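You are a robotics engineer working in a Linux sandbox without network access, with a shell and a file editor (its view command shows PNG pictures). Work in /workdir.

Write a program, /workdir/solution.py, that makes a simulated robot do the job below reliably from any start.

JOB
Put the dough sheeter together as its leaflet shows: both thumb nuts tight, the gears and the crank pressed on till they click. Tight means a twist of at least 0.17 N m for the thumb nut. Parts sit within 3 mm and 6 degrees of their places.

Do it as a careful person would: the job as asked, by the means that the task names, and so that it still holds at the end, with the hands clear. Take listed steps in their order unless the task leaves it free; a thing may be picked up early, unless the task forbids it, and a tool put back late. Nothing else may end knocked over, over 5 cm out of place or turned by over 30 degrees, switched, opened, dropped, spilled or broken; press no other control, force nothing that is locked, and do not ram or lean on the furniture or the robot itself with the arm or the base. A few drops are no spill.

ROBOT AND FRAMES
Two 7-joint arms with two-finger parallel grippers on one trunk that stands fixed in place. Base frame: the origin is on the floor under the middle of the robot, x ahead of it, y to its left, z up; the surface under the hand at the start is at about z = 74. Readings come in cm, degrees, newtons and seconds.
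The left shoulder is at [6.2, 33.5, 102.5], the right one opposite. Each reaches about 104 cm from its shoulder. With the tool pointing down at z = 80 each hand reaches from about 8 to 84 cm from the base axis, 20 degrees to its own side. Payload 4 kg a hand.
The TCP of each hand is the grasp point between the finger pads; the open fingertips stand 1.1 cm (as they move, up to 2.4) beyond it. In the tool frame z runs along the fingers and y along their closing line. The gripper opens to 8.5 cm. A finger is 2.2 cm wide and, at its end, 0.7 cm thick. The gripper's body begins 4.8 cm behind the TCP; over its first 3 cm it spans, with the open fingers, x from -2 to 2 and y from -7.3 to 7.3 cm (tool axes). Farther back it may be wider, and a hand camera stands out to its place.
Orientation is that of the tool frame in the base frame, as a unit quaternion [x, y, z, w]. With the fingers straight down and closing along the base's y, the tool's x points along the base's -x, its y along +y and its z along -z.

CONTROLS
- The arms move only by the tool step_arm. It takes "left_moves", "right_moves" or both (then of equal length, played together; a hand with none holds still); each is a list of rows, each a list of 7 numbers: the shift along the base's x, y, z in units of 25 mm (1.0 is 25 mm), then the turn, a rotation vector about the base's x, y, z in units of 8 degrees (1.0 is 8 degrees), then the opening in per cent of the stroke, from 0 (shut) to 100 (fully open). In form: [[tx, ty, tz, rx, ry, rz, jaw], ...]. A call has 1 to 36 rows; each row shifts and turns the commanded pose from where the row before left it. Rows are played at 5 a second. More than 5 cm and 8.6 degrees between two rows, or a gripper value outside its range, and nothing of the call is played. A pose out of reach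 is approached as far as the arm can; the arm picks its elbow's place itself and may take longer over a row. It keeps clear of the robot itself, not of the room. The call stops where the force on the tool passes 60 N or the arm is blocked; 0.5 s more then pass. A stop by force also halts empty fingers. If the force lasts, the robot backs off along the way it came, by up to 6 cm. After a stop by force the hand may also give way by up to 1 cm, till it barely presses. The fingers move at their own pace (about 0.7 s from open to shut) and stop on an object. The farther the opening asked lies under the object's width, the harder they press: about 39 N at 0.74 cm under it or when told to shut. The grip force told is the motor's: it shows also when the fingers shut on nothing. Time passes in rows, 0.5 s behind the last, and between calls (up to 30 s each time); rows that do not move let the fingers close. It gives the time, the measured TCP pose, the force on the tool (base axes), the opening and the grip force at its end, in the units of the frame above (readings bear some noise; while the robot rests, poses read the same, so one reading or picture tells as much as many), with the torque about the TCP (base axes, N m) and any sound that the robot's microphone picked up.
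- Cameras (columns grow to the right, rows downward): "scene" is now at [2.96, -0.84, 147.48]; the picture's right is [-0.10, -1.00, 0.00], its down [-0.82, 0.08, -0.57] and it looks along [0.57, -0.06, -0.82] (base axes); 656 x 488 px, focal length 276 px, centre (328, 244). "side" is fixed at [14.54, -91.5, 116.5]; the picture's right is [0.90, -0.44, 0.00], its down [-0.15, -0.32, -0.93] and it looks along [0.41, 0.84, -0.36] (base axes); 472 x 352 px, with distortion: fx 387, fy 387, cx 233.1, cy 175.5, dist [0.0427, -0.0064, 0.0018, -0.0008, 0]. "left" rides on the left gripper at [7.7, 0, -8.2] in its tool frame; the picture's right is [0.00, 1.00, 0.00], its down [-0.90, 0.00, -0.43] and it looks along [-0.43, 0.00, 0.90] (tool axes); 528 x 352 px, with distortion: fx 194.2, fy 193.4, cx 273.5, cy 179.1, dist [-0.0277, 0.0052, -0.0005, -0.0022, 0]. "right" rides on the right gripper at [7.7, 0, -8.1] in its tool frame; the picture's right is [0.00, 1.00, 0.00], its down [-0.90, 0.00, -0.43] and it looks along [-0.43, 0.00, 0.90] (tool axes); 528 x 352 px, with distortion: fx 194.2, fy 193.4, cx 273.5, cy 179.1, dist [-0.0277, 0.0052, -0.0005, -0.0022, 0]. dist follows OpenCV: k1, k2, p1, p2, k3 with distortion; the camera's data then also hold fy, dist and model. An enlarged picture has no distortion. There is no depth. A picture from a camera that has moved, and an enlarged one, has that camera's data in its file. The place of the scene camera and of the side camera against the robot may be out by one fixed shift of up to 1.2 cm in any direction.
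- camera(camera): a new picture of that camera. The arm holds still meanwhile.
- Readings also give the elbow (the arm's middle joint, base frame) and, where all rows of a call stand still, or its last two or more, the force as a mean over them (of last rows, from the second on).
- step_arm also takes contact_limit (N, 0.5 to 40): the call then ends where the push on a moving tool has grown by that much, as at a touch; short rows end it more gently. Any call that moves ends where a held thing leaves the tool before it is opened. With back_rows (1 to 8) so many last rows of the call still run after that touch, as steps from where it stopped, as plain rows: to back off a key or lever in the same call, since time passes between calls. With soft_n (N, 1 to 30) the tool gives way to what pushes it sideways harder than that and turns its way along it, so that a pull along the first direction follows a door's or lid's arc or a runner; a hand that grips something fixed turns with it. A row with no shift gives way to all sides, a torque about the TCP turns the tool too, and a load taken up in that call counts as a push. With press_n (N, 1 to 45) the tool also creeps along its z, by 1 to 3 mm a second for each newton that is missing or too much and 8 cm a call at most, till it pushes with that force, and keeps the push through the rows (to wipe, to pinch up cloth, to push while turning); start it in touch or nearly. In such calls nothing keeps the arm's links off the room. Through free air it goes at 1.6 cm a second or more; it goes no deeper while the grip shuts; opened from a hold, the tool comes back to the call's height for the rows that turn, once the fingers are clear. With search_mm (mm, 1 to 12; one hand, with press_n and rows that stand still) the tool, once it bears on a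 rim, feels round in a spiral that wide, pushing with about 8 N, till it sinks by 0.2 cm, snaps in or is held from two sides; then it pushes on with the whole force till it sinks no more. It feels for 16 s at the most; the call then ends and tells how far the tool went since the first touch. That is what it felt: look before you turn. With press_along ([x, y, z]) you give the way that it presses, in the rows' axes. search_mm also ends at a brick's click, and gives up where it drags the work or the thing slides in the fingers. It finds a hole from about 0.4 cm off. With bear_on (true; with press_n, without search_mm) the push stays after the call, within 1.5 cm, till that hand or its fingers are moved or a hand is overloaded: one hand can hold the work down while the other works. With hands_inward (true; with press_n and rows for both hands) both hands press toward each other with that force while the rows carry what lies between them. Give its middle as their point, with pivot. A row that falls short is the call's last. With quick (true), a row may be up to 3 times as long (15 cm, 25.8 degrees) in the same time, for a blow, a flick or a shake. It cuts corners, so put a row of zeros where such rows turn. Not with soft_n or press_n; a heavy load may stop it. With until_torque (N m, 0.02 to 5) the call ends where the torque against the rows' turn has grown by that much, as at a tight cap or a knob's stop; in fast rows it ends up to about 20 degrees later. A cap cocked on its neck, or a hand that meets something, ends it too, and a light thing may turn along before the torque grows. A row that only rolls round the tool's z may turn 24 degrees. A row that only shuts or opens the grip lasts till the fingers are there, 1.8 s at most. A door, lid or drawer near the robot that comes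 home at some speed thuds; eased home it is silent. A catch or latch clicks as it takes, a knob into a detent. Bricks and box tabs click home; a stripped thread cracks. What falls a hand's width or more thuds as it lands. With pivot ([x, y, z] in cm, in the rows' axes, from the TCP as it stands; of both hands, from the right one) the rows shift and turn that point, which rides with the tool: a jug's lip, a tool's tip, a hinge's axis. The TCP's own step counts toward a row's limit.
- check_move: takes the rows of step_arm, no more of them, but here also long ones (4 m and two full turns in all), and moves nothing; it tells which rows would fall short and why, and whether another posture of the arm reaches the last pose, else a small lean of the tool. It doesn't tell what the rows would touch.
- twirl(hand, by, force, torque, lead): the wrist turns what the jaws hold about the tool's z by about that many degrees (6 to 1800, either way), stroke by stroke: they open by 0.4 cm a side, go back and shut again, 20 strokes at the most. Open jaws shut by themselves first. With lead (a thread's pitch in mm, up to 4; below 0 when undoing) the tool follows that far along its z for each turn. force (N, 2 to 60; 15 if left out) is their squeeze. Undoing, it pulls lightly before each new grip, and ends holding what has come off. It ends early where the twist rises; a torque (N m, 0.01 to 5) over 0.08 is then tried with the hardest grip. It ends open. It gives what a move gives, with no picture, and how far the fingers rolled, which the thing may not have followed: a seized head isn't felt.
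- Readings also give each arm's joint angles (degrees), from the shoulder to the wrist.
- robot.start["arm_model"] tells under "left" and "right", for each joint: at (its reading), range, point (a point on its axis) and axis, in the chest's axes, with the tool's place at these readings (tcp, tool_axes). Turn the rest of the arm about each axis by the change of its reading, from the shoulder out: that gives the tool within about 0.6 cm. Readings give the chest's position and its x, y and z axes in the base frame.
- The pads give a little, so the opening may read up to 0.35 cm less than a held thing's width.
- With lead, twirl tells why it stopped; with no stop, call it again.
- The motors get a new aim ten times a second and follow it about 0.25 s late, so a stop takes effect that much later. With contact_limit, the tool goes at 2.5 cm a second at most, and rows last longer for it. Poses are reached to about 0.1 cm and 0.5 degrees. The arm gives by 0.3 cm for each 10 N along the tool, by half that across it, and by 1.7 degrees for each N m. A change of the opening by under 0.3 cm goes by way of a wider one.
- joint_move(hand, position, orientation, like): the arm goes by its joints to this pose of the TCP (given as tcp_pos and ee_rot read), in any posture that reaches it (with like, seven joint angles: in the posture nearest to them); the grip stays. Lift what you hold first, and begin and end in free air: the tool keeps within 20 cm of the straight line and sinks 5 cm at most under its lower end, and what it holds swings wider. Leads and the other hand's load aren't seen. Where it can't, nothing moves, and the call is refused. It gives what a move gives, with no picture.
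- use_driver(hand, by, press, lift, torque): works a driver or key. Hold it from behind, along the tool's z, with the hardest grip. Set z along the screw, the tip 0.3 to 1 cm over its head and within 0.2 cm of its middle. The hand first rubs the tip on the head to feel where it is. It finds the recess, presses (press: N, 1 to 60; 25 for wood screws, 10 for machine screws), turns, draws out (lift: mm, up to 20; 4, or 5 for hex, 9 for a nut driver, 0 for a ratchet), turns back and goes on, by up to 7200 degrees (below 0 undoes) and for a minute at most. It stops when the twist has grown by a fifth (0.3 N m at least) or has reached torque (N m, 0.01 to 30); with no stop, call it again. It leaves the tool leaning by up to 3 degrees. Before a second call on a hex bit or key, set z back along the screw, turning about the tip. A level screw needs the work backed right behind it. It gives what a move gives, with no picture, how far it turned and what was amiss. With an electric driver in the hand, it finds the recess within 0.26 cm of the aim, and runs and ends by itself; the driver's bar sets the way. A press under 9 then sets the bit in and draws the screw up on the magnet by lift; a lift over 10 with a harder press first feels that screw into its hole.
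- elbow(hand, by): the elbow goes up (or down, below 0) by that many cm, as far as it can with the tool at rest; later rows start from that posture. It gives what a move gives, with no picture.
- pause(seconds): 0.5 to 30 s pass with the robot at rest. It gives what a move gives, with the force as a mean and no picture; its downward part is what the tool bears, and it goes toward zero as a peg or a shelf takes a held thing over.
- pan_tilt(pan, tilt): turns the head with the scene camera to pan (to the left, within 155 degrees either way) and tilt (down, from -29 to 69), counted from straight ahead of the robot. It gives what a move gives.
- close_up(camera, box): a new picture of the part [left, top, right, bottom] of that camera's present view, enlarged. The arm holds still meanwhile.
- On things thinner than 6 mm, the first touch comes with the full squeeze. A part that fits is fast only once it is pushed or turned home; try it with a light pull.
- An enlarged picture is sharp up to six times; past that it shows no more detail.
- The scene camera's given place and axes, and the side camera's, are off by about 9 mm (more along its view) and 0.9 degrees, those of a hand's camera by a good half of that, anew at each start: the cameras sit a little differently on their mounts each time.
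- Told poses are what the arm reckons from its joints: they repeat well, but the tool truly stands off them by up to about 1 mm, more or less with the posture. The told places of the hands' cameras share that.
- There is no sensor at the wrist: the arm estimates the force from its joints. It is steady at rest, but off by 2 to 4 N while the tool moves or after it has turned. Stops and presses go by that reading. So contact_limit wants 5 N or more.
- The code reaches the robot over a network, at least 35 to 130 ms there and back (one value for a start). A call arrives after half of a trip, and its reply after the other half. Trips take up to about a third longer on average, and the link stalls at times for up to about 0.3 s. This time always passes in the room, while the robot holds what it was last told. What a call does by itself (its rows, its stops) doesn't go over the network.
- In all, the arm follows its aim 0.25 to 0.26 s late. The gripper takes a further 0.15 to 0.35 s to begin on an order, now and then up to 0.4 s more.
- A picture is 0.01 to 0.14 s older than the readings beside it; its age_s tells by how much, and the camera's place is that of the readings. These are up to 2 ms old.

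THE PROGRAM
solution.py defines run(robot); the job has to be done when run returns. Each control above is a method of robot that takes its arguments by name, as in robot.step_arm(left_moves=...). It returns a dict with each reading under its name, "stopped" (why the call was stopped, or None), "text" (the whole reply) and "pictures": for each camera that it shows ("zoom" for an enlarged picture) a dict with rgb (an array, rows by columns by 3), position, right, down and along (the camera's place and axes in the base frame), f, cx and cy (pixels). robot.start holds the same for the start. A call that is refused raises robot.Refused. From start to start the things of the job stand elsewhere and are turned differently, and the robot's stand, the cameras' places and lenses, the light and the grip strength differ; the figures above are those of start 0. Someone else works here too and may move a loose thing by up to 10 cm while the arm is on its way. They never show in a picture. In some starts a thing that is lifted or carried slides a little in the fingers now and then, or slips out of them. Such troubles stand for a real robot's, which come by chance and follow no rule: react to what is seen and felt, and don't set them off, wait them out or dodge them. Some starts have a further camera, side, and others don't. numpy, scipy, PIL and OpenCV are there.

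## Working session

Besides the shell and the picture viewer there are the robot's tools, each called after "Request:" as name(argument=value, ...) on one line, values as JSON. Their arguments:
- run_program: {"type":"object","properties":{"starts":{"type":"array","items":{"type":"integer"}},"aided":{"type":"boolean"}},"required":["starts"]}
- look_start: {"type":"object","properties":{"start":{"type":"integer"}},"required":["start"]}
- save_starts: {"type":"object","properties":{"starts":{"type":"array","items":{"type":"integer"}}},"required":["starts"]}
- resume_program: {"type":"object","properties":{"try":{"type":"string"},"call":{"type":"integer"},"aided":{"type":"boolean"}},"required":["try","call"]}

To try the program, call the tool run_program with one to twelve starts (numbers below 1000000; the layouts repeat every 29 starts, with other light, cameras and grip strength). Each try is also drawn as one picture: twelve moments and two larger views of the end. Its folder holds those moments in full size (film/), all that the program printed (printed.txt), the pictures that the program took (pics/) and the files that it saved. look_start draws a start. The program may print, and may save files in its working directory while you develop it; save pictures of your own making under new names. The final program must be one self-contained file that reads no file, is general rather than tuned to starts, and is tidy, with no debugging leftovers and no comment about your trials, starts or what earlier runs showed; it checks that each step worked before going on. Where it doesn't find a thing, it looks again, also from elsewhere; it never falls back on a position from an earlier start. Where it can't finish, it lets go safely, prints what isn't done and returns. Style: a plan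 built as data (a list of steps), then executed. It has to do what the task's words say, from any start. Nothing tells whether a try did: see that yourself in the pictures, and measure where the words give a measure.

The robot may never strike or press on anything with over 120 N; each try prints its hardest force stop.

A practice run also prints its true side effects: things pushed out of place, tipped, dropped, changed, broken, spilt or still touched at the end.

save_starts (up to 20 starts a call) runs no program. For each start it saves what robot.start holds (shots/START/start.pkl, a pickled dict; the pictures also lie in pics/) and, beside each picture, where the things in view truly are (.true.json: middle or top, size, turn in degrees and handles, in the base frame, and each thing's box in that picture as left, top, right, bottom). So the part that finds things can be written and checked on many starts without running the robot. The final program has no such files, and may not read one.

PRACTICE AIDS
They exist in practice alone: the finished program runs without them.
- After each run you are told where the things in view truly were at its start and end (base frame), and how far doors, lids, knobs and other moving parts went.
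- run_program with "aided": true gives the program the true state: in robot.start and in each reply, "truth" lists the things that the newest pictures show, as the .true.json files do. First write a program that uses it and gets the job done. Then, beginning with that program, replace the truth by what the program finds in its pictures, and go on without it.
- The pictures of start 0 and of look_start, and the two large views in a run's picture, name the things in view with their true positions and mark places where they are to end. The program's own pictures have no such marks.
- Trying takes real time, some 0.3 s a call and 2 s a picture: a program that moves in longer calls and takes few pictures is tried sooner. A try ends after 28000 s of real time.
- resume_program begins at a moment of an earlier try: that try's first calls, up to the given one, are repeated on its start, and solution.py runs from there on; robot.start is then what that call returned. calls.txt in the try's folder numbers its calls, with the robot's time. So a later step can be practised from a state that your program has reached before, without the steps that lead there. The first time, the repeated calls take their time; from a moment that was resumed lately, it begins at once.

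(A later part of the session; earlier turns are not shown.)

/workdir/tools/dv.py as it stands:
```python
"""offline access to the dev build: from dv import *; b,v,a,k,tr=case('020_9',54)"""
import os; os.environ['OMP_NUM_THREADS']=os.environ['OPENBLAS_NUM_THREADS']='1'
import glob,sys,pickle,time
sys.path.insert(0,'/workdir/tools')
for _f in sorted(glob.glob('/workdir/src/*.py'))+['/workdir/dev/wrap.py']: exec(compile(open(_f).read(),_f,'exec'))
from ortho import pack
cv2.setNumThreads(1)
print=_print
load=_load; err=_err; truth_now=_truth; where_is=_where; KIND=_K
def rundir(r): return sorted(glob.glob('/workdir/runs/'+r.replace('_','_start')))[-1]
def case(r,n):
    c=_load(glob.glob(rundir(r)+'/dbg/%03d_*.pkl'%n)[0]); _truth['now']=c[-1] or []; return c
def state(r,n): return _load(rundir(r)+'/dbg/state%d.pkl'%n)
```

Request:
run_program(starts=[52,53,54,55,56,57,58,59], aided=true)

```text
start 52: the program ran to its end; ended at 1387 s after 583 calls; force stops 0; side effects: none; picture: runs/028_start52/film.png
truly, at the start (base frame, cm): sheeter frame middle [49.5, 17.4, 82.9], turned -78.0 degrees; roller scraper middle [27.1, 54.9, 75.8], turned -84.0 degrees; steel roller middle [47.5, 35.5, 76.5], turned -90.0 degrees; blue roller middle [46.3, 42.5, 76.5], turned -90.0 degrees; bearing block middle [32.1, 6.6, 75.8], turned 59.0 degrees; bearing cap middle [33.9, 54.7, 76.2], turned -159.0 degrees; feed shelf middle [35.3, -10.0, 75.0], turned -170.0 degrees; bearing block middle [25.0, 11.3, 75.8], turned -56.0 degrees; bearing cap middle [27.2, 17.5, 75.0], turned 61.0 degrees; feed shelf middle [36.5, -22.4, 75.0], turned 6.0 degrees; tie bar middle [47.6, 47.5, 75.1], turned -178.0 degrees; gear guard middle [64.4, -27.4, 80.2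], turned 53.0 degrees; thumb nut middle [47.4, -6.0, 74.9], turned 149.0 degrees; thumb nut middle [26.4, 5.5, 74.9], turned -89.0 degrees; brass gear middle [56.6, -2.6, 76.5], turned -180.0 degrees; black gear middle [56.6, -7.4, 76.5], turned -180.0 degrees
truly, at the end (base frame, cm): sheeter frame middle [49.5, 17.4, 82.9], turned -78.0 degrees; roller scraper middle [49.3, 18.6, 77.2], turned -78.0 degrees; steel roller middle [49.7, 16.6, 81.2], turned -168.0 degrees; blue roller middle [49.4, 17.9, 85.5], turned -169.0 degrees; bearing block middle [51.3, 8.9, 84.0], turned 102.0 degrees; bearing cap middle [51.3, 8.9, 88.5], turned 102.0 degrees; feed shelf middle [43.5, 17.4, 83.6], turned -78.0 degrees; bearing block middle [47.3, 28.2, 84.0], turned -78.0 degrees; bearing cap middle [47.4, 28.1, 88.5], turned 102.0 degrees; feed shelf middle [55.2, 19.7, 83.6], turned 102.0 degrees; tie bar middle [52.0, 19.0, 90.4], turned 102.0 degrees; gear guard middle [51.8, 6.8, 84.2], turned -78.0 degrees; thumb nut middle [53.9, 9.5, 91.0], turned 144.0 degrees; thumb nut middle [50.0, 28.7, 91.0], turned -64.0 degrees; brass gear middle [51.7, 7.1, 81.2], turned -168.0 degrees; black gear middle [51.6, 7.2, 85.5], turned -169.0 degrees
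ALL DONE step 21 sim 1387 real 2061 cpu 221

start 53: the program ran to its end; ended at 1184 s after 506 calls; force stops 0; side effects: none; picture: runs/028_start53/film.png
truly, at the start (base frame, cm): sheeter frame middle [55.6, 12.2, 82.9], turned -89.0 degrees; roller scraper middle [41.6, 53.1, 75.8], turned 1.0 degrees; steel roller middle [52.6, 30.5, 76.5], turned -90.0 degrees; blue roller middle [51.3, 37.5, 76.5], turned -90.0 degrees; bearing block middle [29.9, 24.3, 75.8], turned -84.0 degrees; bearing cap middle [36.8, 23.5, 76.7], turned -90.0 degrees; feed shelf middle [46.6, -14.2, 75.0], turned -84.0 degrees; bearing block middle [35.2, 38.5, 75.8], turned -74.0 degrees; bearing cap middle [33.4, 0.7, 76.2], turned -4.0 degrees; feed shelf middle [41.8, -31.1, 75.0], turned -170.0 degrees; tie bar middle [40.3, 46.0, 75.1], turned 13.0 degrees; gear guard middle [32.4, -9.5, 80.2], turned -62.0 degrees; thumb nut middle [36.3, 29.1, 74.9], turned -35.0 degrees; thumb nut middle [39.1, 3.0, 74.9], turned 53.0 degrees; brass gear middle [61.6, -7.6, 76.5], turned 180.0 degrees; black gear middle [61.6, -12.4, 76.5], turned 180.0 degrees
truly, at the end (base frame, cm): sheeter frame middle [55.6, 12.2, 82.9], turned -89.0 degrees; roller scraper middle [55.5, 13.5, 77.2], turned -88.0 degrees; steel roller middle [55.6, 11.4, 81.2], turned -179.0 degrees; blue roller middle [55.7, 12.7, 85.5], turned -179.0 degrees; bearing block middle [55.3, 23.2, 84.0], turned -89.0 degrees; bearing cap middle [55.3, 23.2, 88.5], turned -88.0 degrees; feed shelf middle [61.5, 13.5, 83.6], turned -88.0 degrees; bearing block middle [55.9, 3.6, 84.0], turned -88.0 degrees; bearing cap middle [55.9, 3.5, 88.5], turned -89.0 degrees; feed shelf middle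 [49.5, 13.2, 83.6], turned -88.0 degrees; tie bar middle [58.3, 13.4, 90.4], turned -89.0 degrees; gear guard middle [55.9, 1.4, 84.2], turned -89.0 degrees; thumb nut middle [58.0, 23.3, 91.0], turned -89.0 degrees; thumb nut middle [58.5, 3.7, 91.0], turned 46.0 degrees; brass gear middle [55.9, 1.7, 81.2], turned -179.0 degrees; black gear middle [55.9, 1.8, 85.5], turned -179.0 degrees
ALL DONE step 21 sim 1184 real 1853 cpu 183

start 54: the program ran to its end; ended at 1939 s after 766 calls; force stops 0; side effects: none; picture: runs/028_start54/film.png
truly, at the start (base frame, cm): sheeter frame middle [53.4, 11.8, 82.9], turned -90.0 degrees; roller scraper middle [40.5, 43.1, 75.8], turned -1.0 degrees; steel roller middle [47.5, 30.5, 76.5], turned -90.0 degrees; blue roller middle [46.3, 37.5, 76.5], turned -90.0 degrees; bearing block middle [47.2, -9.3, 75.8], turned 102.0 degrees; bearing cap middle [27.8, 48.5, 76.2], turned -21.0 degrees; feed shelf middle [33.0, -13.6, 75.0], turned -17.0 degrees; bearing block middle [24.6, 35.3, 75.8], turned 59.0 degrees; bearing cap middle [35.2, 8.7, 76.2], turned -160.0 degrees; feed shelf middle [39.5, -29.0, 75.0], turned -35.0 degrees; tie bar middle [55.6, 47.7, 75.1], turned 1.0 degrees; gear guard middle [71.3, -18.6, 80.2], turned 25.0 degrees; thumb nut middle [29.5, 9.0, 74.9], turned 68.0 degrees; thumb nut middle [46.0, -17.4, 74.9], turned 68.0 degrees; brass gear middle [56.6, -7.6, 76.5], turned -180.0 degrees; black gear middle [56.6, -12.4, 76.5], turned -180.0 degrees
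truly, at the end (base frame, cm): sheeter frame middle [53.4, 11.8, 82.9], turned -90.0 degrees; roller scraper middle [53.4, 13.1, 77.2], turned -90.0 degrees; steel roller middle [53.3, 11.0, 81.2], turned 0.0 degrees; blue roller middle [53.4, 12.3, 85.5], turned 180.0 degrees; bearing block middle [53.3, 3.2, 84.0], turned 90.0 degrees; bearing cap middle [53.5, 22.8, 88.5], turned -90.0 degrees; feed shelf middle [59.4, 13.0, 83.6], turned 90.0 degrees; bearing block middle [53.4, 22.9, 84.0], turned -90.0 degrees; bearing cap middle [53.4, 3.2, 88.5], turned -90.0 degrees; feed shelf middle [47.4, 13.0, 83.6], turned 90.0 degrees; tie bar middle [56.1, 13.0, 90.4], turned -90.0 degrees; gear guard middle [53.4, 1.0, 84.2], turned -90.0 degrees; thumb nut middle [56.2, 22.8, 91.0], turned 79.0 degrees; thumb nut middle [56.0, 3.2, 91.0], turned 56.0 degrees; brass gear middle [53.3, 1.4, 81.2], turned 180.0 degrees; black gear middle [53.3, 1.4, 85.5], turned 0.0 degrees
ALL DONE step 21 sim 1939 real 2839 cpu 560

start 55: the program ran to its end; ended at 1215 s after 489 calls; force stops 0; side effects: none; picture: runs/028_start55/film.png
truly, at the start (base frame, cm): sheeter frame middle [51.0, 1.6, 82.9], turned -88.0 degrees; roller scraper middle [33.0, 39.6, 75.8], turned -81.0 degrees; steel roller middle [52.5, 20.5, 76.5], turned -90.0 degrees; blue roller middle [51.3, 27.5, 76.5], turned -90.0 degrees; bearing block middle [51.2, -16.3, 75.8], turned 124.0 degrees; bearing cap middle [33.3, 22.4, 76.2], turned 67.0 degrees; feed shelf middle [47.5, -27.6, 75.0], turned 7.0 degrees; bearing block middle [63.2, -1.0, 75.8], turned -165.0 degrees; bearing cap middle [34.9, -1.0, 76.2], turned 169.0 degrees; feed shelf middle [39.9, -39.7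, 75.0], turned 167.0 degrees; tie bar middle [52.6, 38.5, 75.1], turned 15.0 degrees; gear guard middle [69.3, -39.9, 80.2], turned 121.0 degrees; thumb nut middle [30.1, 10.3, 74.9], turned -7.0 degrees; thumb nut middle [37.3, -14.0, 74.9], turned -72.0 degrees; brass gear middle [61.6, -17.6, 76.5], turned -180.0 degrees; black gear middle [61.6, -22.4, 76.5], turned -180.0 degrees
truly, at the end (base frame, cm): sheeter frame middle [51.0, 1.6, 82.9], turned -88.0 degrees; roller scraper middle [51.0, 2.8, 77.2], turned -88.0 degrees; steel roller middle [51.0, 0.8, 81.2], turned -178.0 degrees; blue roller middle [51.0, 2.1, 85.5], turned -178.0 degrees; bearing block middle [51.3, -7.0, 84.0], turned 92.0 degrees; bearing cap middle [51.3, -7.0, 88.5], turned 92.0 degrees; feed shelf middle [56.9, 3.0, 83.6], turned -88.0 degrees; bearing block middle [50.6, 12.6, 84.0], turned 92.0 degrees; bearing cap middle [50.6, 12.6, 88.5], turned -88.0 degrees; feed shelf middle [45.0, 2.6, 83.6], turned -88.0 degrees; tie bar middle [53.7, 2.8, 90.4], turned -88.0 degrees; gear guard middle [51.4, -9.3, 84.2], turned -88.0 degrees; thumb nut middle [53.3, 12.7, 91.0], turned -33.0 degrees; thumb nut middle [54.0, -6.9, 91.0], turned -89.0 degrees; brass gear middle [51.3, -8.9, 81.2], turned -178.0 degrees; black gear middle [51.4, -8.8, 85.5], turned -178.0 degrees
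ALL DONE step 21 sim 1215 real 1843 cpu 192

start 56: the program ran to its end; ended at 1190 s after 482 calls; force stops 0; side effects: none; picture: runs/028_start56/film.png
truly, at the start (base frame, cm): sheeter frame middle [46.9, -3.9, 82.9], turned -90.0 degrees; roller scraper middle [35.6, 35.4, 75.8], turned 163.0 degrees; steel roller middle [47.6, 15.5, 76.5], turned -90.0 degrees; blue roller middle [46.3, 22.5, 76.5], turned -90.0 degrees; bearing block middle [34.2, -20.2, 75.8], turned -25.0 degrees; bearing cap middle [29.6, 23.5, 76.2], turned 148.0 degrees; feed shelf middle [43.3, -29.7, 75.0], turned 20.0 degrees; bearing block middle [33.7, -14.7, 75.8], turned -102.0 degrees; bearing cap middle [32.6, -6.2, 76.2], turned 51.0 degrees; feed shelf middle [35.5, -42.3, 75.0], turned 0.0 degrees; tie bar middle [46.5, 27.8, 75.1], turned -1.0 degrees; gear guard middle [50.5, -39.9, 80.2], turned -51.0 degrees; thumb nut middle [36.8, -50.9, 74.9], turned 179.0 degrees; thumb nut middle [24.0, -5.9, 74.9], turned -125.0 degrees; brass gear middle [56.6, -22.6, 76.5], turned 180.0 degrees; black gear middle [56.6, -27.4, 76.5], turned 180.0 degrees
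truly, at the end (base frame, cm): sheeter frame middle [46.9, -3.9, 82.9], turned -90.0 degrees; roller scraper middle [46.9, -2.7, 77.2], turned 90.0 degrees; steel roller middle [46.9, -4.7, 81.2], turned -180.0 degrees; blue roller middle [46.8, -3.4, 85.5], turned -180.0 degrees; bearing block middle [46.9, -12.5, 84.0], turned 90.0 degrees; bearing cap middle [47.0, -12.6, 88.5], turned 90.0 degrees; feed shelf middle [52.9, -2.7, 83.6], turned -90.0 degrees; bearing block middle [46.8, 7.1, 84.0], turned -90.0 degrees; bearing cap middle [46.8, 7.1, 88.5], turned -89.0 degrees; feed shelf middle [40.8, -2.7, 83.6], turned -90.0 degrees; tie bar middle [49.6, -2.8, 90.4], turned -90.0 degrees; gear guard middle [47.0, -14.8, 84.2], turned -90.0 degrees; thumb nut middle [49.5, 7.1, 91.0], turned -78.0 degrees; thumb nut middle [49.6, -12.5, 91.0], turned -129.0 degrees; brass gear middle [46.9, -14.4, 81.2], turned -180.0 degrees; black gear middle [46.9, -14.3, 85.5], turned -180.0 degrees
ALL DONE step 21 sim 1190 real 1725 cpu 174

start 57: the program ran to its end; ended at 2285 s after 790 calls; force stops 0; side effects: none; picture: runs/028_start57/film.png
truly, at the start (base frame, cm): sheeter frame middle [52.5, 8.6, 82.9], turned -91.0 degrees; roller scraper middle [52.0, 51.2, 75.8], turned -17.0 degrees; steel roller middle [52.6, 25.5, 76.5], turned -90.0 degrees; blue roller middle [51.3, 32.5, 76.5], turned -90.0 degrees; bearing block middle [36.9, 26.6, 75.8], turned -1.0 degrees; bearing cap middle [36.7, 15.3, 76.7], turned -115.0 degrees; feed shelf middle [46.1, -21.0, 75.0], turned 1.0 degrees; bearing block middle [33.7, 33.8, 75.8], turned 14.0 degrees; bearing cap middle [31.3, -1.7, 76.2], turned 159.0 degrees; feed shelf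 middle [41.0, -34.3, 75.0], turned 8.0 degrees; tie bar middle [52.8, 42.4, 75.1], turned -172.0 degrees; gear guard middle [62.8, -2.6, 74.9], turned -109.0 degrees; thumb nut middle [67.2, 6.9, 74.9], turned -169.0 degrees; thumb nut middle [40.5, -11.0, 74.9], turned 81.0 degrees; brass gear middle [61.6, -12.6, 76.5], turned 180.0 degrees; black gear middle [61.6, -17.4, 76.5], turned 180.0 degrees
truly, at the end (base frame, cm): sheeter frame middle [52.5, 8.7, 82.9], turned -91.0 degrees; roller scraper middle [52.5, 9.9, 77.2], turned -91.0 degrees; steel roller middle [52.4, 7.9, 81.2], turned 179.0 degrees; blue roller middle [52.5, 9.1, 85.5], turned 179.0 degrees; bearing block middle [52.4, 0.1, 84.0], turned 89.0 degrees; bearing cap middle [52.7, 19.6, 88.5], turned -91.0 degrees; feed shelf middle [57.1, 9.9, 84.3], turned 89.0 degrees; bearing block middle [52.6, 19.7, 84.0], turned 89.0 degrees; bearing cap middle [52.5, 0.0, 88.5], turned -91.0 degrees; feed shelf middle [44.0, -30.0, 75.0], turned -90.0 degrees; tie bar middle [55.2, 9.8, 90.4], turned 90.0 degrees; gear guard middle [52.4, -2.2, 84.2], turned -91.0 degrees; thumb nut middle [55.3, 19.6, 91.0], turned 175.0 degrees; thumb nut middle [55.1, 0.0, 91.0], turned 85.0 degrees; brass gear middle [52.3, -1.8, 81.2], turned 179.0 degrees; black gear middle [52.3, -1.8, 85.5], turned 179.0 degrees
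FAILED step 21 sim 2286 real 3298 cpu 937

start 58: the program ran to its end; ended at 1607 s after 663 calls; force stops 0; side effects: none; picture: runs/028_start58/film.png
truly, at the start (base frame, cm): sheeter frame middle [54.0, -8.3, 82.9], turned -2.0 degrees; roller scraper middle [42.0, 37.3, 75.8], turned 27.0 degrees; steel roller middle [52.6, 15.5, 76.5], turned -90.0 degrees; blue roller middle [51.3, 22.5, 76.5], turned -90.0 degrees; bearing block middle [31.3, -13.9, 75.8], turned -113.0 degrees; bearing cap middle [33.7, 0.0, 76.4], turned -170.0 degrees; feed shelf middle [47.8, -30.8, 75.0], turned -10.0 degrees; bearing block middle [37.8, -19.3, 75.8], turned 143.0 degrees; bearing cap middle [29.2, 0.3, 76.2], turned 1.0 degrees; feed shelf middle [37.8, -42.9, 75.0], turned -7.0 degrees; tie bar middle [38.2, 27.7, 75.1], turned -3.0 degrees; gear guard middle [74.3, -42.7, 80.2], turned -133.0 degrees; thumb nut middle [44.3, -21.7, 74.9], turned 162.0 degrees; thumb nut middle [32.6, -28.1, 74.9], turned 17.0 degrees; brass gear middle [61.6, -22.6, 76.5], turned 180.0 degrees; black gear middle [61.6, -27.4, 76.5], turned 180.0 degrees
truly, at the end (base frame, cm): sheeter frame middle [49.3, -8.2, 82.9], turned -3.0 degrees; roller scraper middle [48.1, -8.1, 77.2], turned -3.0 degrees; steel roller middle [50.1, -8.3, 81.2], turned -93.0 degrees; blue roller middle [48.8, -8.1, 85.5], turned -93.0 degrees; bearing block middle [57.9, -8.7, 84.0], turned 177.0 degrees; bearing cap middle [38.3, -7.5, 88.5], turned 176.0 degrees; feed shelf middle [48.5, -2.2, 83.6], turned -3.0 degrees; bearing block middle [38.2, -7.5, 84.0], turned 177.0 degrees; bearing cap middle [57.9, -8.6, 88.5], turned -4.0 degrees; feed shelf middle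 [47.7, -14.1, 83.6], turned -3.0 degrees; tie bar middle [48.2, -5.4, 90.4], turned -4.0 degrees; gear guard middle [60.1, -8.7, 84.2], turned -3.0 degrees; thumb nut middle [58.0, -6.0, 91.0], turned 95.0 degrees; thumb nut middle [38.4, -4.8, 91.0], turned 21.0 degrees; brass gear middle [59.7, -8.8, 81.2], turned 87.0 degrees; black gear middle [59.7, -8.8, 85.5], turned -93.0 degrees
FAILED step 20 sim 1607 real 2272 cpu 292

start 59: the program ran to its end; ended at 1398 s after 549 calls; force stops 0; side effects: none; picture: runs/028_start59/film.png
truly, at the start (base frame, cm): sheeter frame middle [65.7, 2.3, 82.9], turned -78.0 degrees; roller scraper middle [68.7, 39.2, 75.8], turned -166.0 degrees; steel roller middle [62.5, 20.5, 76.5], turned -90.0 degrees; blue roller middle [61.3, 27.5, 76.5], turned -90.0 degrees; bearing block middle [48.8, -6.3, 75.8], turned -9.0 degrees; bearing cap middle [43.8, 18.2, 76.3], turned 167.0 degrees; feed shelf middle [50.0, -21.7, 75.0], turned -45.0 degrees; bearing block middle [63.6, -18.5, 75.8], turned 139.0 degrees; bearing cap middle [46.8, 8.5, 76.7], turned -90.0 degrees; feed shelf middle [53.4, -36.1, 75.0], turned -5.0 degrees; tie bar middle [67.9, 32.9, 75.1], turned 0.0 degrees; gear guard middle [61.2, -33.9, 76.0], turned 138.0 degrees; thumb nut middle [42.5, -3.7, 74.9], turned -168.0 degrees; thumb nut middle [60.1, -45.7, 74.9], turned 106.0 degrees; brass gear middle [71.6, -17.6, 76.5], turned -180.0 degrees; black gear middle [71.6, -22.4, 76.5], turned -180.0 degrees
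truly, at the end (base frame, cm): sheeter frame middle [64.0, 2.1, 82.9], turned -76.0 degrees; roller scraper middle [63.8, 3.2, 77.2], turned 104.0 degrees; steel roller middle [64.3, 1.4, 81.2], turned -166.0 degrees; blue roller middle [64.0, 2.6, 85.5], turned -166.0 degrees; bearing block middle [66.1, -6.3, 84.0], turned -76.0 degrees; bearing cap middle [66.1, -6.2, 88.5], turned 104.0 degrees; feed shelf middle [69.5, 4.7, 83.6], turned -76.0 degrees; bearing block middle [61.5, 12.9, 84.0], turned 104.0 degrees; bearing cap middle [61.5, 12.8, 88.5], turned -76.0 degrees; feed shelf middle [58.0, 1.9, 83.6], turned 104.0 degrees; tie bar middle [66.4, 3.9, 90.4], turned -77.0 degrees; gear guard middle [66.7, -8.4, 84.2], turned -76.0 degrees; thumb nut middle [68.7, -5.6, 91.0], turned 179.0 degrees; thumb nut middle [64.1, 13.5, 91.0], turned -173.0 degrees; brass gear middle [66.6, -8.0, 81.2], turned 14.0 degrees; black gear middle [66.6, -8.0, 85.5], turned -166.0 degrees
ALL DONE step 21 sim 1398 real 1991 cpu 221
```

```bash
cd /workdir; for s in 52 53 54 55 56 57 58 59; do echo == $s; grep -E "Setback|REFUSED|stay" runs/028_start$s/log.txt | cut -c1-170 | head -24; done; cat tools/l
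```

```text
== 52
 128.8 Setback (lay the scraper in the base's channel): the scraper slipped out of the fingers
 223.8 Setback (lay the scraper in the base's channel): the scraper slipped out of the fingers
 801.3 Setback (put a thumb nut on the gear end's stud): the thumb nut is not between the fingers
1297.0     REFUSED joint_move was refused: it found no way there; nothing moved [51.951228569929434, 5.80272068675254, 107.96291317065024]
== 53
 762.4 Setback (put a thumb nut on the plain end's stud): the thumb nut is not where it seemed to be
== 54
 429.9 Setback (set a feed shelf on the pins of the other side): the feed shelf is not between the fingers
1059.5 Setback (press the black gear on the blue roller): the black gear slipped out of the fingers
1564.4 Setback (press the black gear on the blue roller): the black gear is not to be seen
1698.2     REFUSED joint_move was refused: it found no way there; nothing moved [53.2842491589662, -3.1737215672845105, 98.40685536257827]
1850.9 Setback (stand the gear guard in its pocket): the gear guard stopped 0.5 cm short of its seat
== 55
 281.5     REFUSED joint_move was refused: it found no way there; nothing moved [48.617321017360034, 12.489606241625198, 100.46426781667394]
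 596.2 Setback (lay the tie bar over the studs): the tie bar slipped out of the fingers
== 56
 410.6 Setback (set a feed shelf on the pins of the other side): the feed shelf is not between the fingers
== 57
 289.1 Setback (slide a bearing block in at the plain end): the bearing block is not between the fingers
1222.2 Setback (press the crank on the steel roller): the crank slipped out of the fingers
1284.6 Setback (see that the shelves and the guard still sit): the feed shelf does not sit right
1302.3 Setback (see that the shelves and the guard still sit): the feed shelf is not where it seemed to be
2129.4 Setback (see that the shelves and the guard still sit): the fingers cannot get at the feed shelf
2188.0 Setback (see that the shelves and the guard still sit): the right hand fell short: stopped in row 7 (right hand): the force on the tool changed by as much as was a
2196.8 Setback (see that the shelves and the guard still sit): the right hand fell short: stopped in row 7 (right hand): the force on the tool changed by as much as was a
2213.2 Setback (see that the shelves and the guard still sit): the feed shelf could not reach its seat as it was held
2255.5 Setback (see that the shelves and the guard still sit): the right hand fell short: stopped in row 7 (right hand): the force on the tool changed by as much as was a
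2264.2 Setback (see that the shelves and the guard still sit): the right hand fell short: stopped in row 7 (right hand): the force on the tool changed by as much as was a
2280.3 Setback (see that the shelves and the guard still sit): the feed shelf could not reach its seat as it was held
== 58
1313.0 Setback (stand the gear guard in its pocket): the gear guard could not reach its seat as it was held
1401.0     REFUSED joint_move was refused: it found no way there; nothing moved [60.56379701595468, -8.754975546002363, 107.0993009848031]
1459.1 Setback (press the crank on the steel roller): the frame is not where it was
1473.7 Setback (press the crank on the steel roller): the frame is not where it was
1486.9 Setback (press the crank on the steel roller): the frame is not where it was
1504.6 Setback (press the crank on the steel roller): the frame is not where it was
1519.2 Setback (press the crank on the steel roller): the frame is not where it was
1533.6 Setback (press the crank on the steel roller): the frame is not where it was
1548.5 Setback (press the crank on the steel roller): the frame is not where it was
1565.4 Setback (press the crank on the steel roller): the frame is not where it was
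1580.2 Setback (press the crank on the steel roller): the frame is not where it was
== 59
 680.8 Setback (lay the tie bar over the studs): the tie bar could not reach its seat as it was held
1293.5     REFUSED joint_move was refused: it found no way there; nothing moved [66.86471684963158, -9.204843880470596, 107.96237019151144]
#!/bin/bash
# l RUN_START FROMSTEP TOSTEP [exclude-regex]
d=/workdir/runs/${1/_/_start}
grep -E '^ *[0-9]+\.[0-9] ' $d/log.txt | awk "/STEP $2 /{p=1} /STEP $(($3+1)) /{p=0} p" | grep -vE "time: |${4:-found|track_frame|find_frame| route }" | sed 's/the force on the tool changed by as much as was asked/TOUCH/; s/stopped in row//; s/ [0-9.]*s$//; s/  */ /g; s/ tilt [0-9]*$//; s/step_arm //; s/ (\(left\|right\) hand)//; s/up \[ *-*0\. -*0\. 1\. *\] //; s/\[ /[/g; s/\([^0-9]\)0\./\1./g' | cut -c1-220 | uniq
```

```bash
cd /workdir && tools/l 028_58 19 20 " route " | head -48; echo; tools/l 028_57 20 21 " route |likeliest" | head -50
```

```text
1094.2 STEP 19 call 437 real 1599 cpu 167: stand the gear guard in its pocket
1103.2 #130 study gear guard .51/(.63/23 .48/71) d[.2 -.27 .18 -.16 -.22 -.27] [74.18 -42.67 80.18] yaw -133.5 low -.02 ERR [-.12 .03 -.02]
1111.6 #131 settle gear guard .56/53 d[-.05 -.02 -. -.14 .47 .43] [74.18 -42.67 80.18] yaw -133.0 up [-.01 -. 1. ] low -.03 ERR [-.12 .03 -.02]
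1121.2 pick gear guard True w 3.00
1125.1 #132 track_hold gear guard .59/52 d[.02 -.02 .01 -.31 -.06 -.04] ERR [-.08 -.02 .04]
1132.5 c454 right {'contact_limit': 7} [37.86, 17.67, 86.98] F [-.3, .2, -2.7] T [-.07, -.01, -.05] w 3.0 17: TOUCH 
1135.7 set_down [37.78 17.67 94.91]
1145.2 #133 study gear guard .45/(.45/54 .55/42) d[.03 -.07 -.03 -.04 -.02 -.18] [38. 18.07 80.19] yaw -119.9 low -.01 ERR [-.1 -.03 -.01]
1158.3 #134 settle gear guard .57/53 d[.02 -.01 -.01 -.09 .2 -.05] [37.98 18.04 80.18] yaw -119.9 low -.02 ERR [-.12 -.06 -.02]
1167.8 pick gear guard True w 3.00
1168.6 #135 track_hold gear guard .60/52 d[.01 -.01 -. .15 .08 -.23] ERR [-.1 -.07 .03]
1176.1 c473 right {'contact_limit': 7} [37.83, 17.69, 86.96] F [-.3, 1.1, -.3] T [-.37, .0, -.1] w 3.0 16: TOUCH 
1179.1 set_down [37.8 17.65 94.91]
1185.3 #136 study gear guard .44/(.45/55 .59/29) d[.01 .02 -.01 .12 -.11 -.21] [38.05 18.12 80.19] yaw -120.0 low -.01 ERR [-.05 -.08 -.01]
1194.1 #137 settle gear guard .57/53 d[-.02 -. -.02 -.02 .19 .04] [38.05 18.12 80.18] yaw -119.9 low -.02 ERR [-.05 -.08 -.02]
1203.0 pick gear guard True w 3.00
1203.8 #138 track_hold gear guard .60/53 d[.04 -.02 -.01 -.28 .11 -.01] ERR [-.06 -. -.05]
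1211.2 c492 right {'contact_limit': 7} [37.8, 17.67, 86.94] F [.1, -.6, .1] T [.01, .03, -.22] w 3.0 16: TOUCH 
1214.2 set_down [37.8 17.66 94.93]
1223.0 #139 study gear guard .62/(.62/23 .61/48) d[-.02 -.02 -.02 -.14 -.15 -.36] [38.04 18.1 80.16] yaw -120.1 low -.03 ERR [-.06 . -.04]
1235.5 #140 settle gear guard .56/53 d[-.01 .01 -.01 -.04 .25 .06] [38.04 18.08 80.15] yaw -120.0 low -.05 ERR [-.06 -.02 -.05]
1244.3 pick gear guard True w 3.00
1245.2 #141 track_hold gear guard .59/53 d[-. -.01 -.01 .08 .14 -.33] ERR [-.02 -.06 -.06]
1252.3 c511 right {'contact_limit': 7} [37.78, 17.66, 86.95] F [.3, 4.1, .1] T [-.54, -.04, .22] w 3.0 16: TOUCH 
1255.3 set_down [37.82 17.61 94.95]
1263.4 #143 track_frame frame .34/142 d[.05 .17 -.02 .23 -.2 -.44] ERR [-.11 .13 .08]
1263.4 #142 study gear guard .54/(.60/47 .53/41) d[. -.03 .01 .04 -.25 -.32] [37.96 18.08 80.2 ] yaw -120.1 low .00 ERR [-.04 -.02 . ]
1274.0 #144 settle gear guard .66/36 d[.04 .02 .02 .06 -.01 .27] [37.96 18.04 80.22] yaw -119.8 low .02 ERR [-.04 -.06 .02]
1283.8 pick gear guard True w 5.80
1292.2 #145 track_hold gear guard .52/49 d[-.01 . .04 -.16 .36 .14] ERR [.08 -.05 -.07]
1292.2 #146 track_frame frame .47/366 d[.02 -.16 .02 -.11 .18 .32] ERR [-.07 -. .1 ]
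1302.2 #147 track_hold gear guard .59/49 d[-.02 -.01 -. .04 .2 -.02] ERR [-.13 .01 -.03]
1310.2 c532 right {'contact_limit': 7} [41.77, 31.57, 84.49] F [-1.0, -.2, .2] T [.09, .0, .05] w 5.8 21: TOUCH 
1313.0 set_down [40.67 29.72 92.24]
1313.0 Setback (stand the gear guard in its pocket): the gear guard could not reach its seat as it was held
1321.8 #148 study gear guard .58/(.61/23 .59/48) d[-.06 -.02 .04 -.19 -.36 -.18] [42.11 32.14 80.18] yaw -120.3 low -.02 ERR [-.09 -.06 -.02]
1336.9 #149 settle gear guard .63/53 d[-.07 -.03 . -.11 .31 . ] [42.11 32.18 80.18] yaw -120.3 up [-.01 -. 1. ] low -.02 ERR [-.09 -.02 -.02]
1346.6 pick gear guard True w 3.00
1350.5 #150 track_hold gear guard .59/53 d[.02 .02 . .23 .15 .04] ERR [-.1 .06 .02]
1357.8 c552 left {'contact_limit': 7} [47.66, 8.19, 86.94] F [-.4, .3, -1.1] T [-.25, -.05, -.04] w 3.0 16: TOUCH 
1360.8 set_down [47.66 8.21 94.92]
1370.6 #152 track_frame frame .57/190 d[.02 .08 -.05 -.19 -.2 -.15] ERR [-.08 .1 .05]
1370.6 #151 study gear guard .48/(.50/55 .57/41) d[-.01 -.01 .04 .19 .12 .15] [48.06 8. 80.21] yaw 150.5 low .02 ERR [-.04 .1 .01]
1391.5 #153 settle gear guard .69/42 d[-.11 .13 .01 .14 -.08 .15] [48.11 7.84 80.23] yaw 150.6 low .02 ERR [.01 -.06 .03]
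1401.0 pick gear guard True w 5.80
1401.0 REFUSED joint_move was refused: it found no way there; nothing moved [60.56379701595468, -8.754975546002363, 107.0993009848031]
1406.2 #154 track_hold gear guard .61/39 d[.03 .01 .08 .13 .2 -.13] ERR [-.03 .03 .08]
1406.2 #155 track_frame frame .38/228 d[-.06 -.07 . .09 .08 .36] ERR [-.13 .03 .05]

1186.0 STEP 20 call 473 real 1763 cpu 185: press the crank on the steel roller
1200.7 #140 study crank .58/(.62/35 .60/36) d[.07 .01 .14 -.17 -.73 -.09] [56.96 -33.84 74.99] yaw -104.6 low -.02 
1214.3 #141 settle crank .62/39 d[. .01 .05 -. .6 -.11] [56.97 -33.85 75.01] yaw -104.7 up [-.01 -. 1. ] low -.00 
1222.2 c486 right {} [59.21, -35.75, 85.29] F [.1, -.1, 3.6] T [-.07, -.05, .01] w .0 7: the held thing left the tool 
1222.2 pick crank None w .00
1222.2 Setback (press the crank on the steel roller): the crank slipped out of the fingers
1235.3 #143 study crank .50/(.53/40 .52/39) d[.04 .01 .08 .11 -.09 -.03] [56.87 -34.12 75.02] yaw -108.5 low .02 
1251.0 #144 settle crank .61/35 d[. -.01 -.02 -.19 .01 -.1 ] [56.85 -34.12 74.99] yaw -108.6 low -.02 
1259.8 pick crank True w 1.95
1261.8 #145 track_hold crank .60/14 d[-.02 -.02 . .02 .71 -.07] 
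1261.8 #146 track_frame frame .46/207 d[-.09 .15 .06 .05 -.02 -.16] ERR [.09 .01 .12]
1270.2 #147 track_hold crank .57/14 d[.01 -. -.01 -.06 -.26 -.08] 
1270.2 #148 track_frame frame .41/73 d[-.05 -.06 -.1 .12 .03 .26] ERR [.01 .06 .02]
1275.2 c509 right {'contact_limit': 7} [57.46, -8.09, 83.23] F [-.9, -.7, 1.1] T [-.17, -.15, -.14] w 1.95 11: TOUCH snap 
1275.2 feel_home tool-goal in frame [.09 .03 .01] rot [-.44 -.2 -.17]
1278.1 #149 track_frame frame .41/126 d[.08 .13 .06 -.07 -.06 -.4 ] ERR [.14 -.01 .08]
1278.1 #150 seat_miss crank .52/29 d[.01 -.03 .04 -104.27 .96 .31] [.05 .72] 
1278.1 STEP 21 call 512 real 1865 cpu 198: see that the shelves and the guard still sit
1284.6 #151 track_frame frame .43/404 d[-.05 -.08 -.06 -.15 .2 -.03] ERR [.09 .01 .02]
1284.6 #152 seat_miss feed shelf .19/94 d[. . . . . .] [inf inf] ERR [1.4 -.06 -.66]
1284.6 Setback (see that the shelves and the guard still sit): the feed shelf does not sit right
1302.3 #154 track_frame frame .53/269 d[.01 .1 -.01 .29 -.01 -.05] ERR [.13 -. .01]
1302.3 #153 study feed shelf .04/(.07/94 .05/85) d[. . . . . .] [58.6 9.84 83.54] yaw -90.6 low 8.50 ERR [1.4 -.06 -.66]
1302.3 Setback (see that the shelves and the guard still sit): the feed shelf is not where it seemed to be
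1345.5 #157 study feed shelf .04/(.03/52 .06/70) d[. . . . . .] [73.99 -61.9 78. ] yaw 1.6 up [.03 -.02 -1. ] low 2.69 ERR [16.79 -71.8 -6.2 ]
1379.1 #160 track_frame frame .41/281 d[-.03 -.08 .09 -.19 .05 .1 ] ERR [.09 .02 .1 ]
1379.1 #159 study feed shelf .24/(.44/69 .30/79) d[-1.1 -1.44 -2.76 -.06 178.53 -15.8 ] [57.26 9.9 84.56] yaw -90.7 up [.01 .18 .98] low 8.85 ERR [.06 . .36]
1410.3 #162 track_frame frame .32/336 d[.01 .05 .01 .18 -.05 -. ] ERR [.11 .02 .1 ]
1410.3 #161 study feed shelf .02/(.03/46 .02/62) d[. . . . . .] [60.53 11.91 75.6 ] yaw 89.4 up [. . -1.] low .60 ERR [3.33 2.01 -8.6 ]
1524.5 #171 track_frame frame .38/378 d[.08 -.14 -.03 -.07 -.01 .11] ERR [-.01 -.06 .07]
1524.5 #170 study feed shelf .22/(.46/59 .30/43) d[-2.72 -.35 2.66 -147.5 -39.33 8. ] [60.03 9.51 79.32] yaw -90.3 up [-.04 1. -.05] low 1.49 ERR [2.83 -.39 -4.88]
1560.8 #174 track_frame frame .40/296 d[.04 .03 .01 .02 -.16 .13] ERR [.02 -.07 .08]
1560.8 #173 study feed shelf .05/(.06/53 .06/51) d[. . . . . .] [59.45 7.01 83.26] yaw -12.5 up [-.96 .05 -.27] low .99 ERR [2.25 -2.89 -.94]
1590.4 #176 track_frame frame .41/345 d[-.01 -.01 .02 -.26 .12 -.09] ERR [.04 -.07 .1 ]
1590.4 #175 study feed shelf .14/(.65/48 .14/50) d[-2.68 5.04 .03 109.96 102.25 11.94] [58.37 11.57 79.73] yaw -96.3 up [-.33 .9 .27] low -.41 ERR [1.17 1.67 -4.47]
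1639.0 #180 track_frame frame .38/400 d[.02 -.07 -.01 -.15 -.14 .06] ERR [-. -.07 .09]
1639.0 #179 study feed shelf .37/(.65/39 .05/15) d[.5 -2.85 3.33 -14.04 -.94 -.33] [54.77 10.49 78.12] yaw -90.3 up [.01 -.24 .97] low 2.21 ERR [-2.43 .59 -6.08]
1676.3 #183 track_frame frame .35/433 d[-.02 .03 . .17 .22 -.06] ERR [. -.08 .09]
1676.3 #182 study feed shelf .09/(.24/52 .11/69) d[. . . . . .] [64.22 7.75 83.46] yaw 89.3 up [-.01 -. -1. ] low 8.40 ERR [7.02 -2.15 -.74]
1733.4 #187 study feed shelf .24/(.33/70 .32/46) d[-3.07 -3.8 -4.11 -67.5 -4.39 -6.02] [21.14 -16.83 78.52] yaw 93.1 up [-.13 .93 -.34] low .12 ERR [-25.36 -26.73 -5.08]
1763.3 #189 study feed shelf .19/(.24/47 .46/53) d[-3.88 2.08 -1.31 15.51 114.36 -122.95] [25.73 31.84 79.24] yaw -90.9 up [.27 .96 -.07] low -.33 ERR [-20.77 21.94 -4.36]
1791.4 #190 study feed shelf .03/(.19/69 .03/69) d[. . . . . .] [24.26 14.1 75.96] yaw 90.3 up [. -.03 -1. ] low .84 ERR [-22.24 4.2 -7.64]
1850.5 #195 study feed shelf .01/(.20/52 .02/69) d[. . . . . .] [63.93 54.77 76.48] yaw .1 up [.01 -.05 -1. ] low 1.25 ERR [6.73 44.87 -7.72]
1881.3 #197 study feed shelf .03/(.04/52 .03/73) d[. . . . . .] [24.48 -29.67 76.73] yaw 90.2 up [. -.01 -1. ] low 1.71 ERR [-22.02 -39.57 -6.87]
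1904.4 #198 study feed shelf .04/(.17/69 .05/70) d[. . . . . .] [24.48 -21.43 76.82] yaw -89.7 up [. -.01 -1. ] low 1.76 ERR [-22.02 -31.33 -6.78]
1938.4 #200 study feed shelf .03/(.04/69 .14/75) d[. . . . . .] [20.05 37.82 76.06] yaw -91.6 up [-.02 .02 -1. ] low .85 ERR [-26.45 27.92 -7.54]
1959.9 #201 study feed shelf .04/(.03/52 .07/73) d[. . . . . .] [19.24 54.23 74.94] yaw 88.8 up [.03 . -1. ] low -.28 ERR [-27.26 44.33 -8.66]
2007.1 #204 study feed shelf .02/(.02/52 .18/69) d[. . . . . .] [77.47 -63.29 78.2 ] yaw -.2 up [-.01 -.02 -1. ] low 3.09 ERR [20.27 -73.19 -6. ]
2043.3 #206 study feed shelf .02/(.02/69 .02/69) d[. . . . . .] [25.62 -58.74 76.03] yaw 90.5 up [-.02 .03 -1. ] low .83 ERR [-20.88 -68.64 -7.57]
2067.0 #207 study feed shelf .02/(.02/58 .02/69) d[. . . . . .] [25.66 -50.46 76.11] yaw 90.2 up [-. .03 -1. ] low 1.01 ERR [-20.84 -60.36 -7.49]
```

```bash
cd /workdir && tools/l 028_58 19 20 " route " | sed -n 49,72p; echo; tools/l 028_57 8 9 " route |likeliest" | head -50; tools/l 028_57 21 21 " route |likeliest|track_frame" | tail -22
```

```text
1411.5 #156 track_hold gear guard .58/40 d[-.03 . .02 .06 .26 .1 ] ERR [-.1 -.02 .07]
1411.5 #157 track_frame frame .36/195 d[-.03 . -.04 -.02 .1 -.12] ERR [-.14 .03 .02]
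1422.3 feel_home tool-goal in frame [.03 .03 .14] rot [.09 -.12 .15]
1425.7 #158 track_frame frame .43/296 d[-.03 .04 .07 .11 .11 .04] ERR [-.16 .05 .08]
1425.7 #159 seat_miss gear guard .50/35 d[-.05 .03 -.07 -.1 -.07 -.19] [.06 .32] ERR [-.12 -.01 . ]
1425.7 STEP 20 call 578 real 2004 cpu 219: press the crank on the steel roller
1436.2 #160 study crank .54/(.58/35 .54/36) d[.08 .05 .12 .25 -.64 1.07] [58.56 -42.64 75. ] yaw -81.7 low -.01 
1443.4 #161 settle crank .68/32 d[-. .01 .02 -.47 -.02 -. ] [58.58 -42.64 75. ] yaw -81.7 up [-. -.01 1. ] low -.04 
1452.5 pick crank True w 1.95
1455.5 #162 track_hold crank .68/9 d[-.11 -.01 .02 .1 1.17 -.04] 
1455.5 #163 track_frame frame .26/134 d[. . . . . .] ERR [-.16 .05 .08]
1459.1 #164 find_frame True .54/284 ERR [-.11 .01 .06]
1459.1 Setback (press the crank on the steel roller): the frame is not where it was
1469.6 #165 track_hold crank .64/9 d[-.02 -. .01 .06 .27 .04] 
1469.6 #166 track_frame frame .22/138 d[. . . . . .] ERR [-.11 .01 .06]
1473.7 #167 find_frame True .51/334 ERR [-.09 .03 .08]
1473.7 Setback (press the crank on the steel roller): the frame is not where it was
1482.9 #168 track_hold crank .64/9 d[-.01 . .01 .04 .09 .03] 
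1482.9 #169 track_frame frame .22/141 d[. . . . . .] ERR [-.09 .03 .08]
1486.9 #170 find_frame True .54/313 ERR [-.11 -.01 -. ]
1486.9 Setback (press the crank on the steel roller): the frame is not where it was
1498.9 #171 track_hold crank .62/9 d[-.01 . . .04 .03 .03] 
1498.9 #172 track_frame frame .24/136 d[. . . . . .] ERR [-.11 -.01 -. ]
1504.6 #173 find_frame True .53/311 ERR [-.11 .02 .07]

 394.6 STEP 8 call 171 real 576 cpu 99: set a feed shelf on the pins of the studs' side
 405.7 #53 study feed shelf .47/(.68/81 .46/75) d[-.39 .18 .4 -.32 .58 -.09] [46.11 -20.96 74.99] yaw 1.4 low -.03 ERR [.01 .04 -.01]
 413.6 #54 settle feed shelf .60/94 d[.02 .04 .03 .02 -.41 -.21] [46.12 -20.93 75.02] yaw 1.2 up [.01 -. 1. ] low -.06 ERR [.02 .07 .02]
 422.4 pick feed shelf True w .25
 426.1 #55 track_hold feed shelf .57/73 d[-.05 -.03 .04 -.41 -.09 .01] ERR [-.05 .07 -.03]
 426.1 #56 track_frame frame .42/198 d[.04 -.06 -.02 -.09 .06 .04] ERR [-.05 .03 .05]
 432.2 #57 track_hold feed shelf .57/74 d[.01 .01 -. -.02 -.38 .01] ERR [-.07 .03 -.04]
 432.2 #58 track_frame frame .34/110 d[-.01 -.04 .04 -.27 -.08 .25] ERR [-.04 .05 .09]
 436.5 feel_home tool-goal in frame [.07 . -.03] rot [.03 .06 .1 ]
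 439.9 #59 track_frame frame .45/178 d[-.02 .09 -.04 .44 .01 -.24] ERR [-.02 .07 .05]
 439.9 #60 seat_miss feed shelf .62/92 d[-.02 .03 .04 .64 .37 .25] [.04 .76] ERR [-.03 -.01 -. ]
 439.9 STEP 9 call 193 real 623 cpu 106: set a feed shelf on the pins of the other side
 449.8 #61 study feed shelf .45/(.69/81 .46/90) d[-.06 .02 -.13 -.18 .2 -.21] [41.12 -34.25 75.02] yaw 8.2 low .01 ERR [.12 .05 .02]
 460.8 #62 settle feed shelf .76/81 d[-.06 .04 .01 -.33 -.29 -.02] [41.05 -34.22 75.03] yaw 8.2 up [.01 -. 1. ] low -.02 ERR [.05 .08 .03]
 469.6 pick feed shelf True w .25
 473.7 #63 track_hold feed shelf .60/83 d[-.04 -.05 .08 -.77 -.29 .05] ERR [-.06 .01 -.08]
 473.7 #64 track_frame frame .48/299 d[-.01 -.06 .06 -.13 -.06 .05] ERR [-.06 .09 .11]
 479.8 #65 track_hold feed shelf .72/83 d[.02 .01 -.04 -.12 .21 -.15] ERR [-.04 .04 -.06]
 479.8 #66 track_frame frame .57/92 d[-.02 .04 -.04 .1 -.01 -.06] ERR [-.04 .11 .08]
 483.9 feel_home tool-goal in frame [-.03 -. -.12] rot [-.04 .04 -.11]
 487.3 #67 track_frame frame .51/243 d[-. -.02 .01 -.04 .06 -.02] ERR [-.05 .1 .09]
 487.3 #68 seat_miss feed shelf .64/78 d[.01 -.02 .14 .26 .12 .23] [.02 .31] ERR [-.05 .06 .03]
2190.3 #214 track_hold feed shelf .59/68 d[.01 . . .15 -.46 .06] ERR [.08 .04 -.05]
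2196.8 c754 right {'contact_limit': 9} [61.12, 1.76, 88.72] F [-.7, -.5, .3] T [-.04, -.08, .09] w .25 7: TOUCH 
2196.8 Setback (see that the shelves and the guard still sit): the right hand fell short: 7: TOUCH; the commanded pose now lies on the row's line, as far along as the tool got
2202.1 #216 track_hold feed shelf .60/67 d[.04 .02 -.01 -.05 -1.7 .15] ERR [.09 .03 -.11]
2210.0 c759 right {'contact_limit': 7} [44.62, -38.08, 76.84] F [-.1, -1.2, -1.1] T [.2, -.02, .09] w .25 21: TOUCH 
2213.2 set_down [44.64 -38.06 84.88]
2213.2 Setback (see that the shelves and the guard still sit): the feed shelf could not reach its seat as it was held
2227.5 #217 study feed shelf .56/(.61/95 .71/96) d[-.02 .03 .13 -.22 3.39 -179.44] [44.12 -29.97 74.98] yaw 90.1 low -.04 ERR [.12 .03 -.02]
2236.2 #218 settle feed shelf .64/96 d[-.02 .01 -.03 -.32 -.42 -.15] [44.1 -30. 74.96] yaw 90.0 up [.01 -.01 1. ] low -.12 ERR [.1 . -.04]
2245.2 pick feed shelf True w .25
2249.1 #219 track_hold feed shelf .58/68 d[.01 -.02 .03 -.36 -.29 .11] ERR [.05 .02 -.07]
2255.5 c777 right {'contact_limit': 9} [61.15, 1.73, 88.73] F [1.7, -1.3, .6] T [.18, .27, .12] w .25 7: TOUCH 
2255.5 Setback (see that the shelves and the guard still sit): the right hand fell short: 7: TOUCH; the commanded pose now lies on the row's line, as far along as the tool got
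2257.8 #221 track_hold feed shelf .60/67 d[.03 -.02 .01 .14 -1.65 .09] ERR [-. .07 -.08]
2264.2 c781 right {'contact_limit': 9} [61.14, 1.72, 88.7] F [.6, 1.9, .7] T [-.37, .1, -.03] w .25 7: TOUCH 
2264.2 Setback (see that the shelves and the guard still sit): the right hand fell short: 7: TOUCH; the commanded pose now lies on the row's line, as far along as the tool got
2269.4 #223 track_hold feed shelf .60/67 d[.03 .02 -.03 -.05 -.76 .07] ERR [.12 .03 -.08]
2277.3 c786 right {'contact_limit': 7} [44.6, -38.1, 76.93] F [.1, -.8, -.4] T [.1, -.16, -.26] w .25 21: TOUCH 
2280.3 set_down [44.59 -38.09 84.98]
2280.3 Setback (see that the shelves and the guard still sit): the feed shelf could not reach its seat as it was held
2280.3 END call 788
2285.5 FAILED step 21 sim 2286 real 3298 cpu 937
```

```bash
cd /workdir && cat > tools/when.py <<'EOF'
"""when.py 028_57 'feed shelf' : prints each change of the true place"""
import sys; sys.path.insert(0,'/workdir/tools')
from dv import *
seen=[]
for f in sorted(glob.glob(rundir(sys.argv[1])+'/dbg/[0-9]*.pkl')):
    if len(sys.argv)>3 and int(f.split('/')[-1][:3])<int(sys.argv[3]): continue
    for t in load(f)[-1] or []:
        if t['name']==sys.argv[2] and all(np.linalg.norm(np.array(t['centre'])-s)>0.25 for s in seen):
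            seen.append(np.array(t['centre'])); print(f.split('/')[-1],t['centre'],t['tilt'])
EOF
python3 tools/when.py 028_57 'feed shelf' 68 | head; tools/l 028_57 2 2 xxx; tools/l 028_57 13 19 "track_frame|twirl|until_torque" | grep -E "STEP|route|pick|study|set_down"
```

```text
068_seat_miss.pkl [58.5, 9.8, 83.6] 0
068_seat_miss.pkl [46.5, 9.9, 83.6] 0
131_track_hold.pkl [57.2, 9.9, 84.2] 21
209_track_hold.pkl [43.8, -29.9, 95.9] 1
210_study.pkl [43.8, -30.0, 75.0] 0
212_track_hold.pkl [60.5, 9.8, 95.8] 1
216_track_hold.pkl [44.0, -30.0, 96.1] 2
 72.1 STEP 2 call 41 real 241 cpu 54: make room round the frame
 72.1 route gear guard left cost 4.2 w .2 tilts [1] open [1.8] 
 72.1 route thumb nut left cost .1 w 2.4 tilts [0] open [3.9] 
 72.1 route bearing cap left cost 2.2 w 2.0 tilts [0] open [3.5] 
 72.1 route steel roller left cost 2.6 w 4.0 tilts [19] open [4.7] 
 628.3 STEP 13 call 283 real 843 cpu 133: put a thumb nut on the gear end's stud
 628.3 route thumb nut left cost .0 w 2.4 tilts [0, 0] open [3.9, 3.9] 
 628.3 route thumb nut left cost .1 w 2.4 tilts [0, 0] open [3.9, 3.9] 
 628.3 route thumb nut left cost .0 w 2.4 tilts [0, 0] open [3.9, 3.9] 
 638.6 #93 study thumb nut .75/(.77/11 .75/11) d[.1 -.02 .2 -.01 .06 -4.31] [40.48 -10.95 74.95] yaw 169.3 low -.01 ERR [-.02 .05 .05]
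 638.6 route thumb nut left cost .0 w 2.4 tilts [0, 0] open [3.9, 3.9] 
 655.0 pick thumb nut True w 2.39
 672.4 STEP 14 call 309 real 902 cpu 137: screw the gear end's thumb nut tight
 798.2 STEP 15 call 335 real 1137 cpu 138: put a thumb nut on the plain end's stud
 798.2 route thumb nut left cost .1 w 2.4 tilts [0, 0] open [3.9, 3.9] 
 805.4 #103 study thumb nut .60/(.60/10 .61/12) d[.06 .05 .01 .06 . -1.4 ] [67.21 6.93 74.92] yaw 170.8 low -.04 ERR [.01 .03 .02]
 805.4 route thumb nut left cost .0 w 2.4 tilts [0, 0] open [3.9, 3.9] 
 821.9 pick thumb nut True w 2.36
 834.5 STEP 16 call 356 real 1184 cpu 142: screw the plain end's thumb nut tight
 960.8 STEP 17 call 382 real 1449 cpu 143: press the brass gear on the steel roller
 960.8 route brass gear right cost 7.4 w 4.4 tilts [23, 15] open [5.9, 5.9] 
 978.8 #113 study brass gear .43/(.47/44 .36/46) d[-.02 -.21 .22 -. .37 -.07] [61.79 -12.59 76.54] yaw -90.2 low .32 ERR [.19 .01 .04]
 978.8 route brass gear right cost 4.3 w 4.4 tilts [23, 15] open [5.9, 5.9] 
1003.2 pick brass gear True w 4.19
1023.7 STEP 18 call 405 real 1538 cpu 157: press the black gear on the blue roller
1023.7 route black gear right cost 3.6 w 4.4 tilts [23, 15] open [5.9, 5.9] 
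1033.5 #121 study black gear .50/(.44/44 .45/48) d[.03 -. -.16 .45 -.02 .18] [61.81 -17.37 76.52] yaw -89.9 low .30 ERR [.21 .03 .02]
1033.5 route black gear right cost 3.6 w 4.4 tilts [23, 15] open [5.9, 5.9] 
1056.2 pick black gear True w 4.19
1072.7 STEP 19 call 429 real 1613 cpu 169: stand the gear guard in its pocket
1072.7 route gear guard NONE
1086.2 #129 study gear guard .57/(.59/107 .57/100) d[-1.13 .03 .3 .24 .07 1.6 ] [62.94 -2.5 74.96] yaw -16.6 up [-1. -. .] low .02 ERR [.14 .1 .06]
1086.2 route gear guard NONE
1086.2 route gear guard left cost 20.5 w .2 tilts [75, 15] open [1.8, 1.8] 
1113.3 pick gear guard True w .28
1136.8 set_down [63.21 38.07 80.77]
1136.8 route gear guard left cost 4.0 w 3.0 tilts [15, 15] open [4.5, 4.5] 
1146.9 #132 study gear guard .65/(.66/23 .66/50) d[-.01 -. -.01 .22 .12 .41] [65.99 27.85 80.18] yaw -90.2 low -.01 ERR [-.01 .05 -.02]
1146.9 route gear guard left cost 4.0 w 3.0 tilts [15, 15] open [4.5, 4.5] 
1163.7 pick gear guard True w 3.01
```

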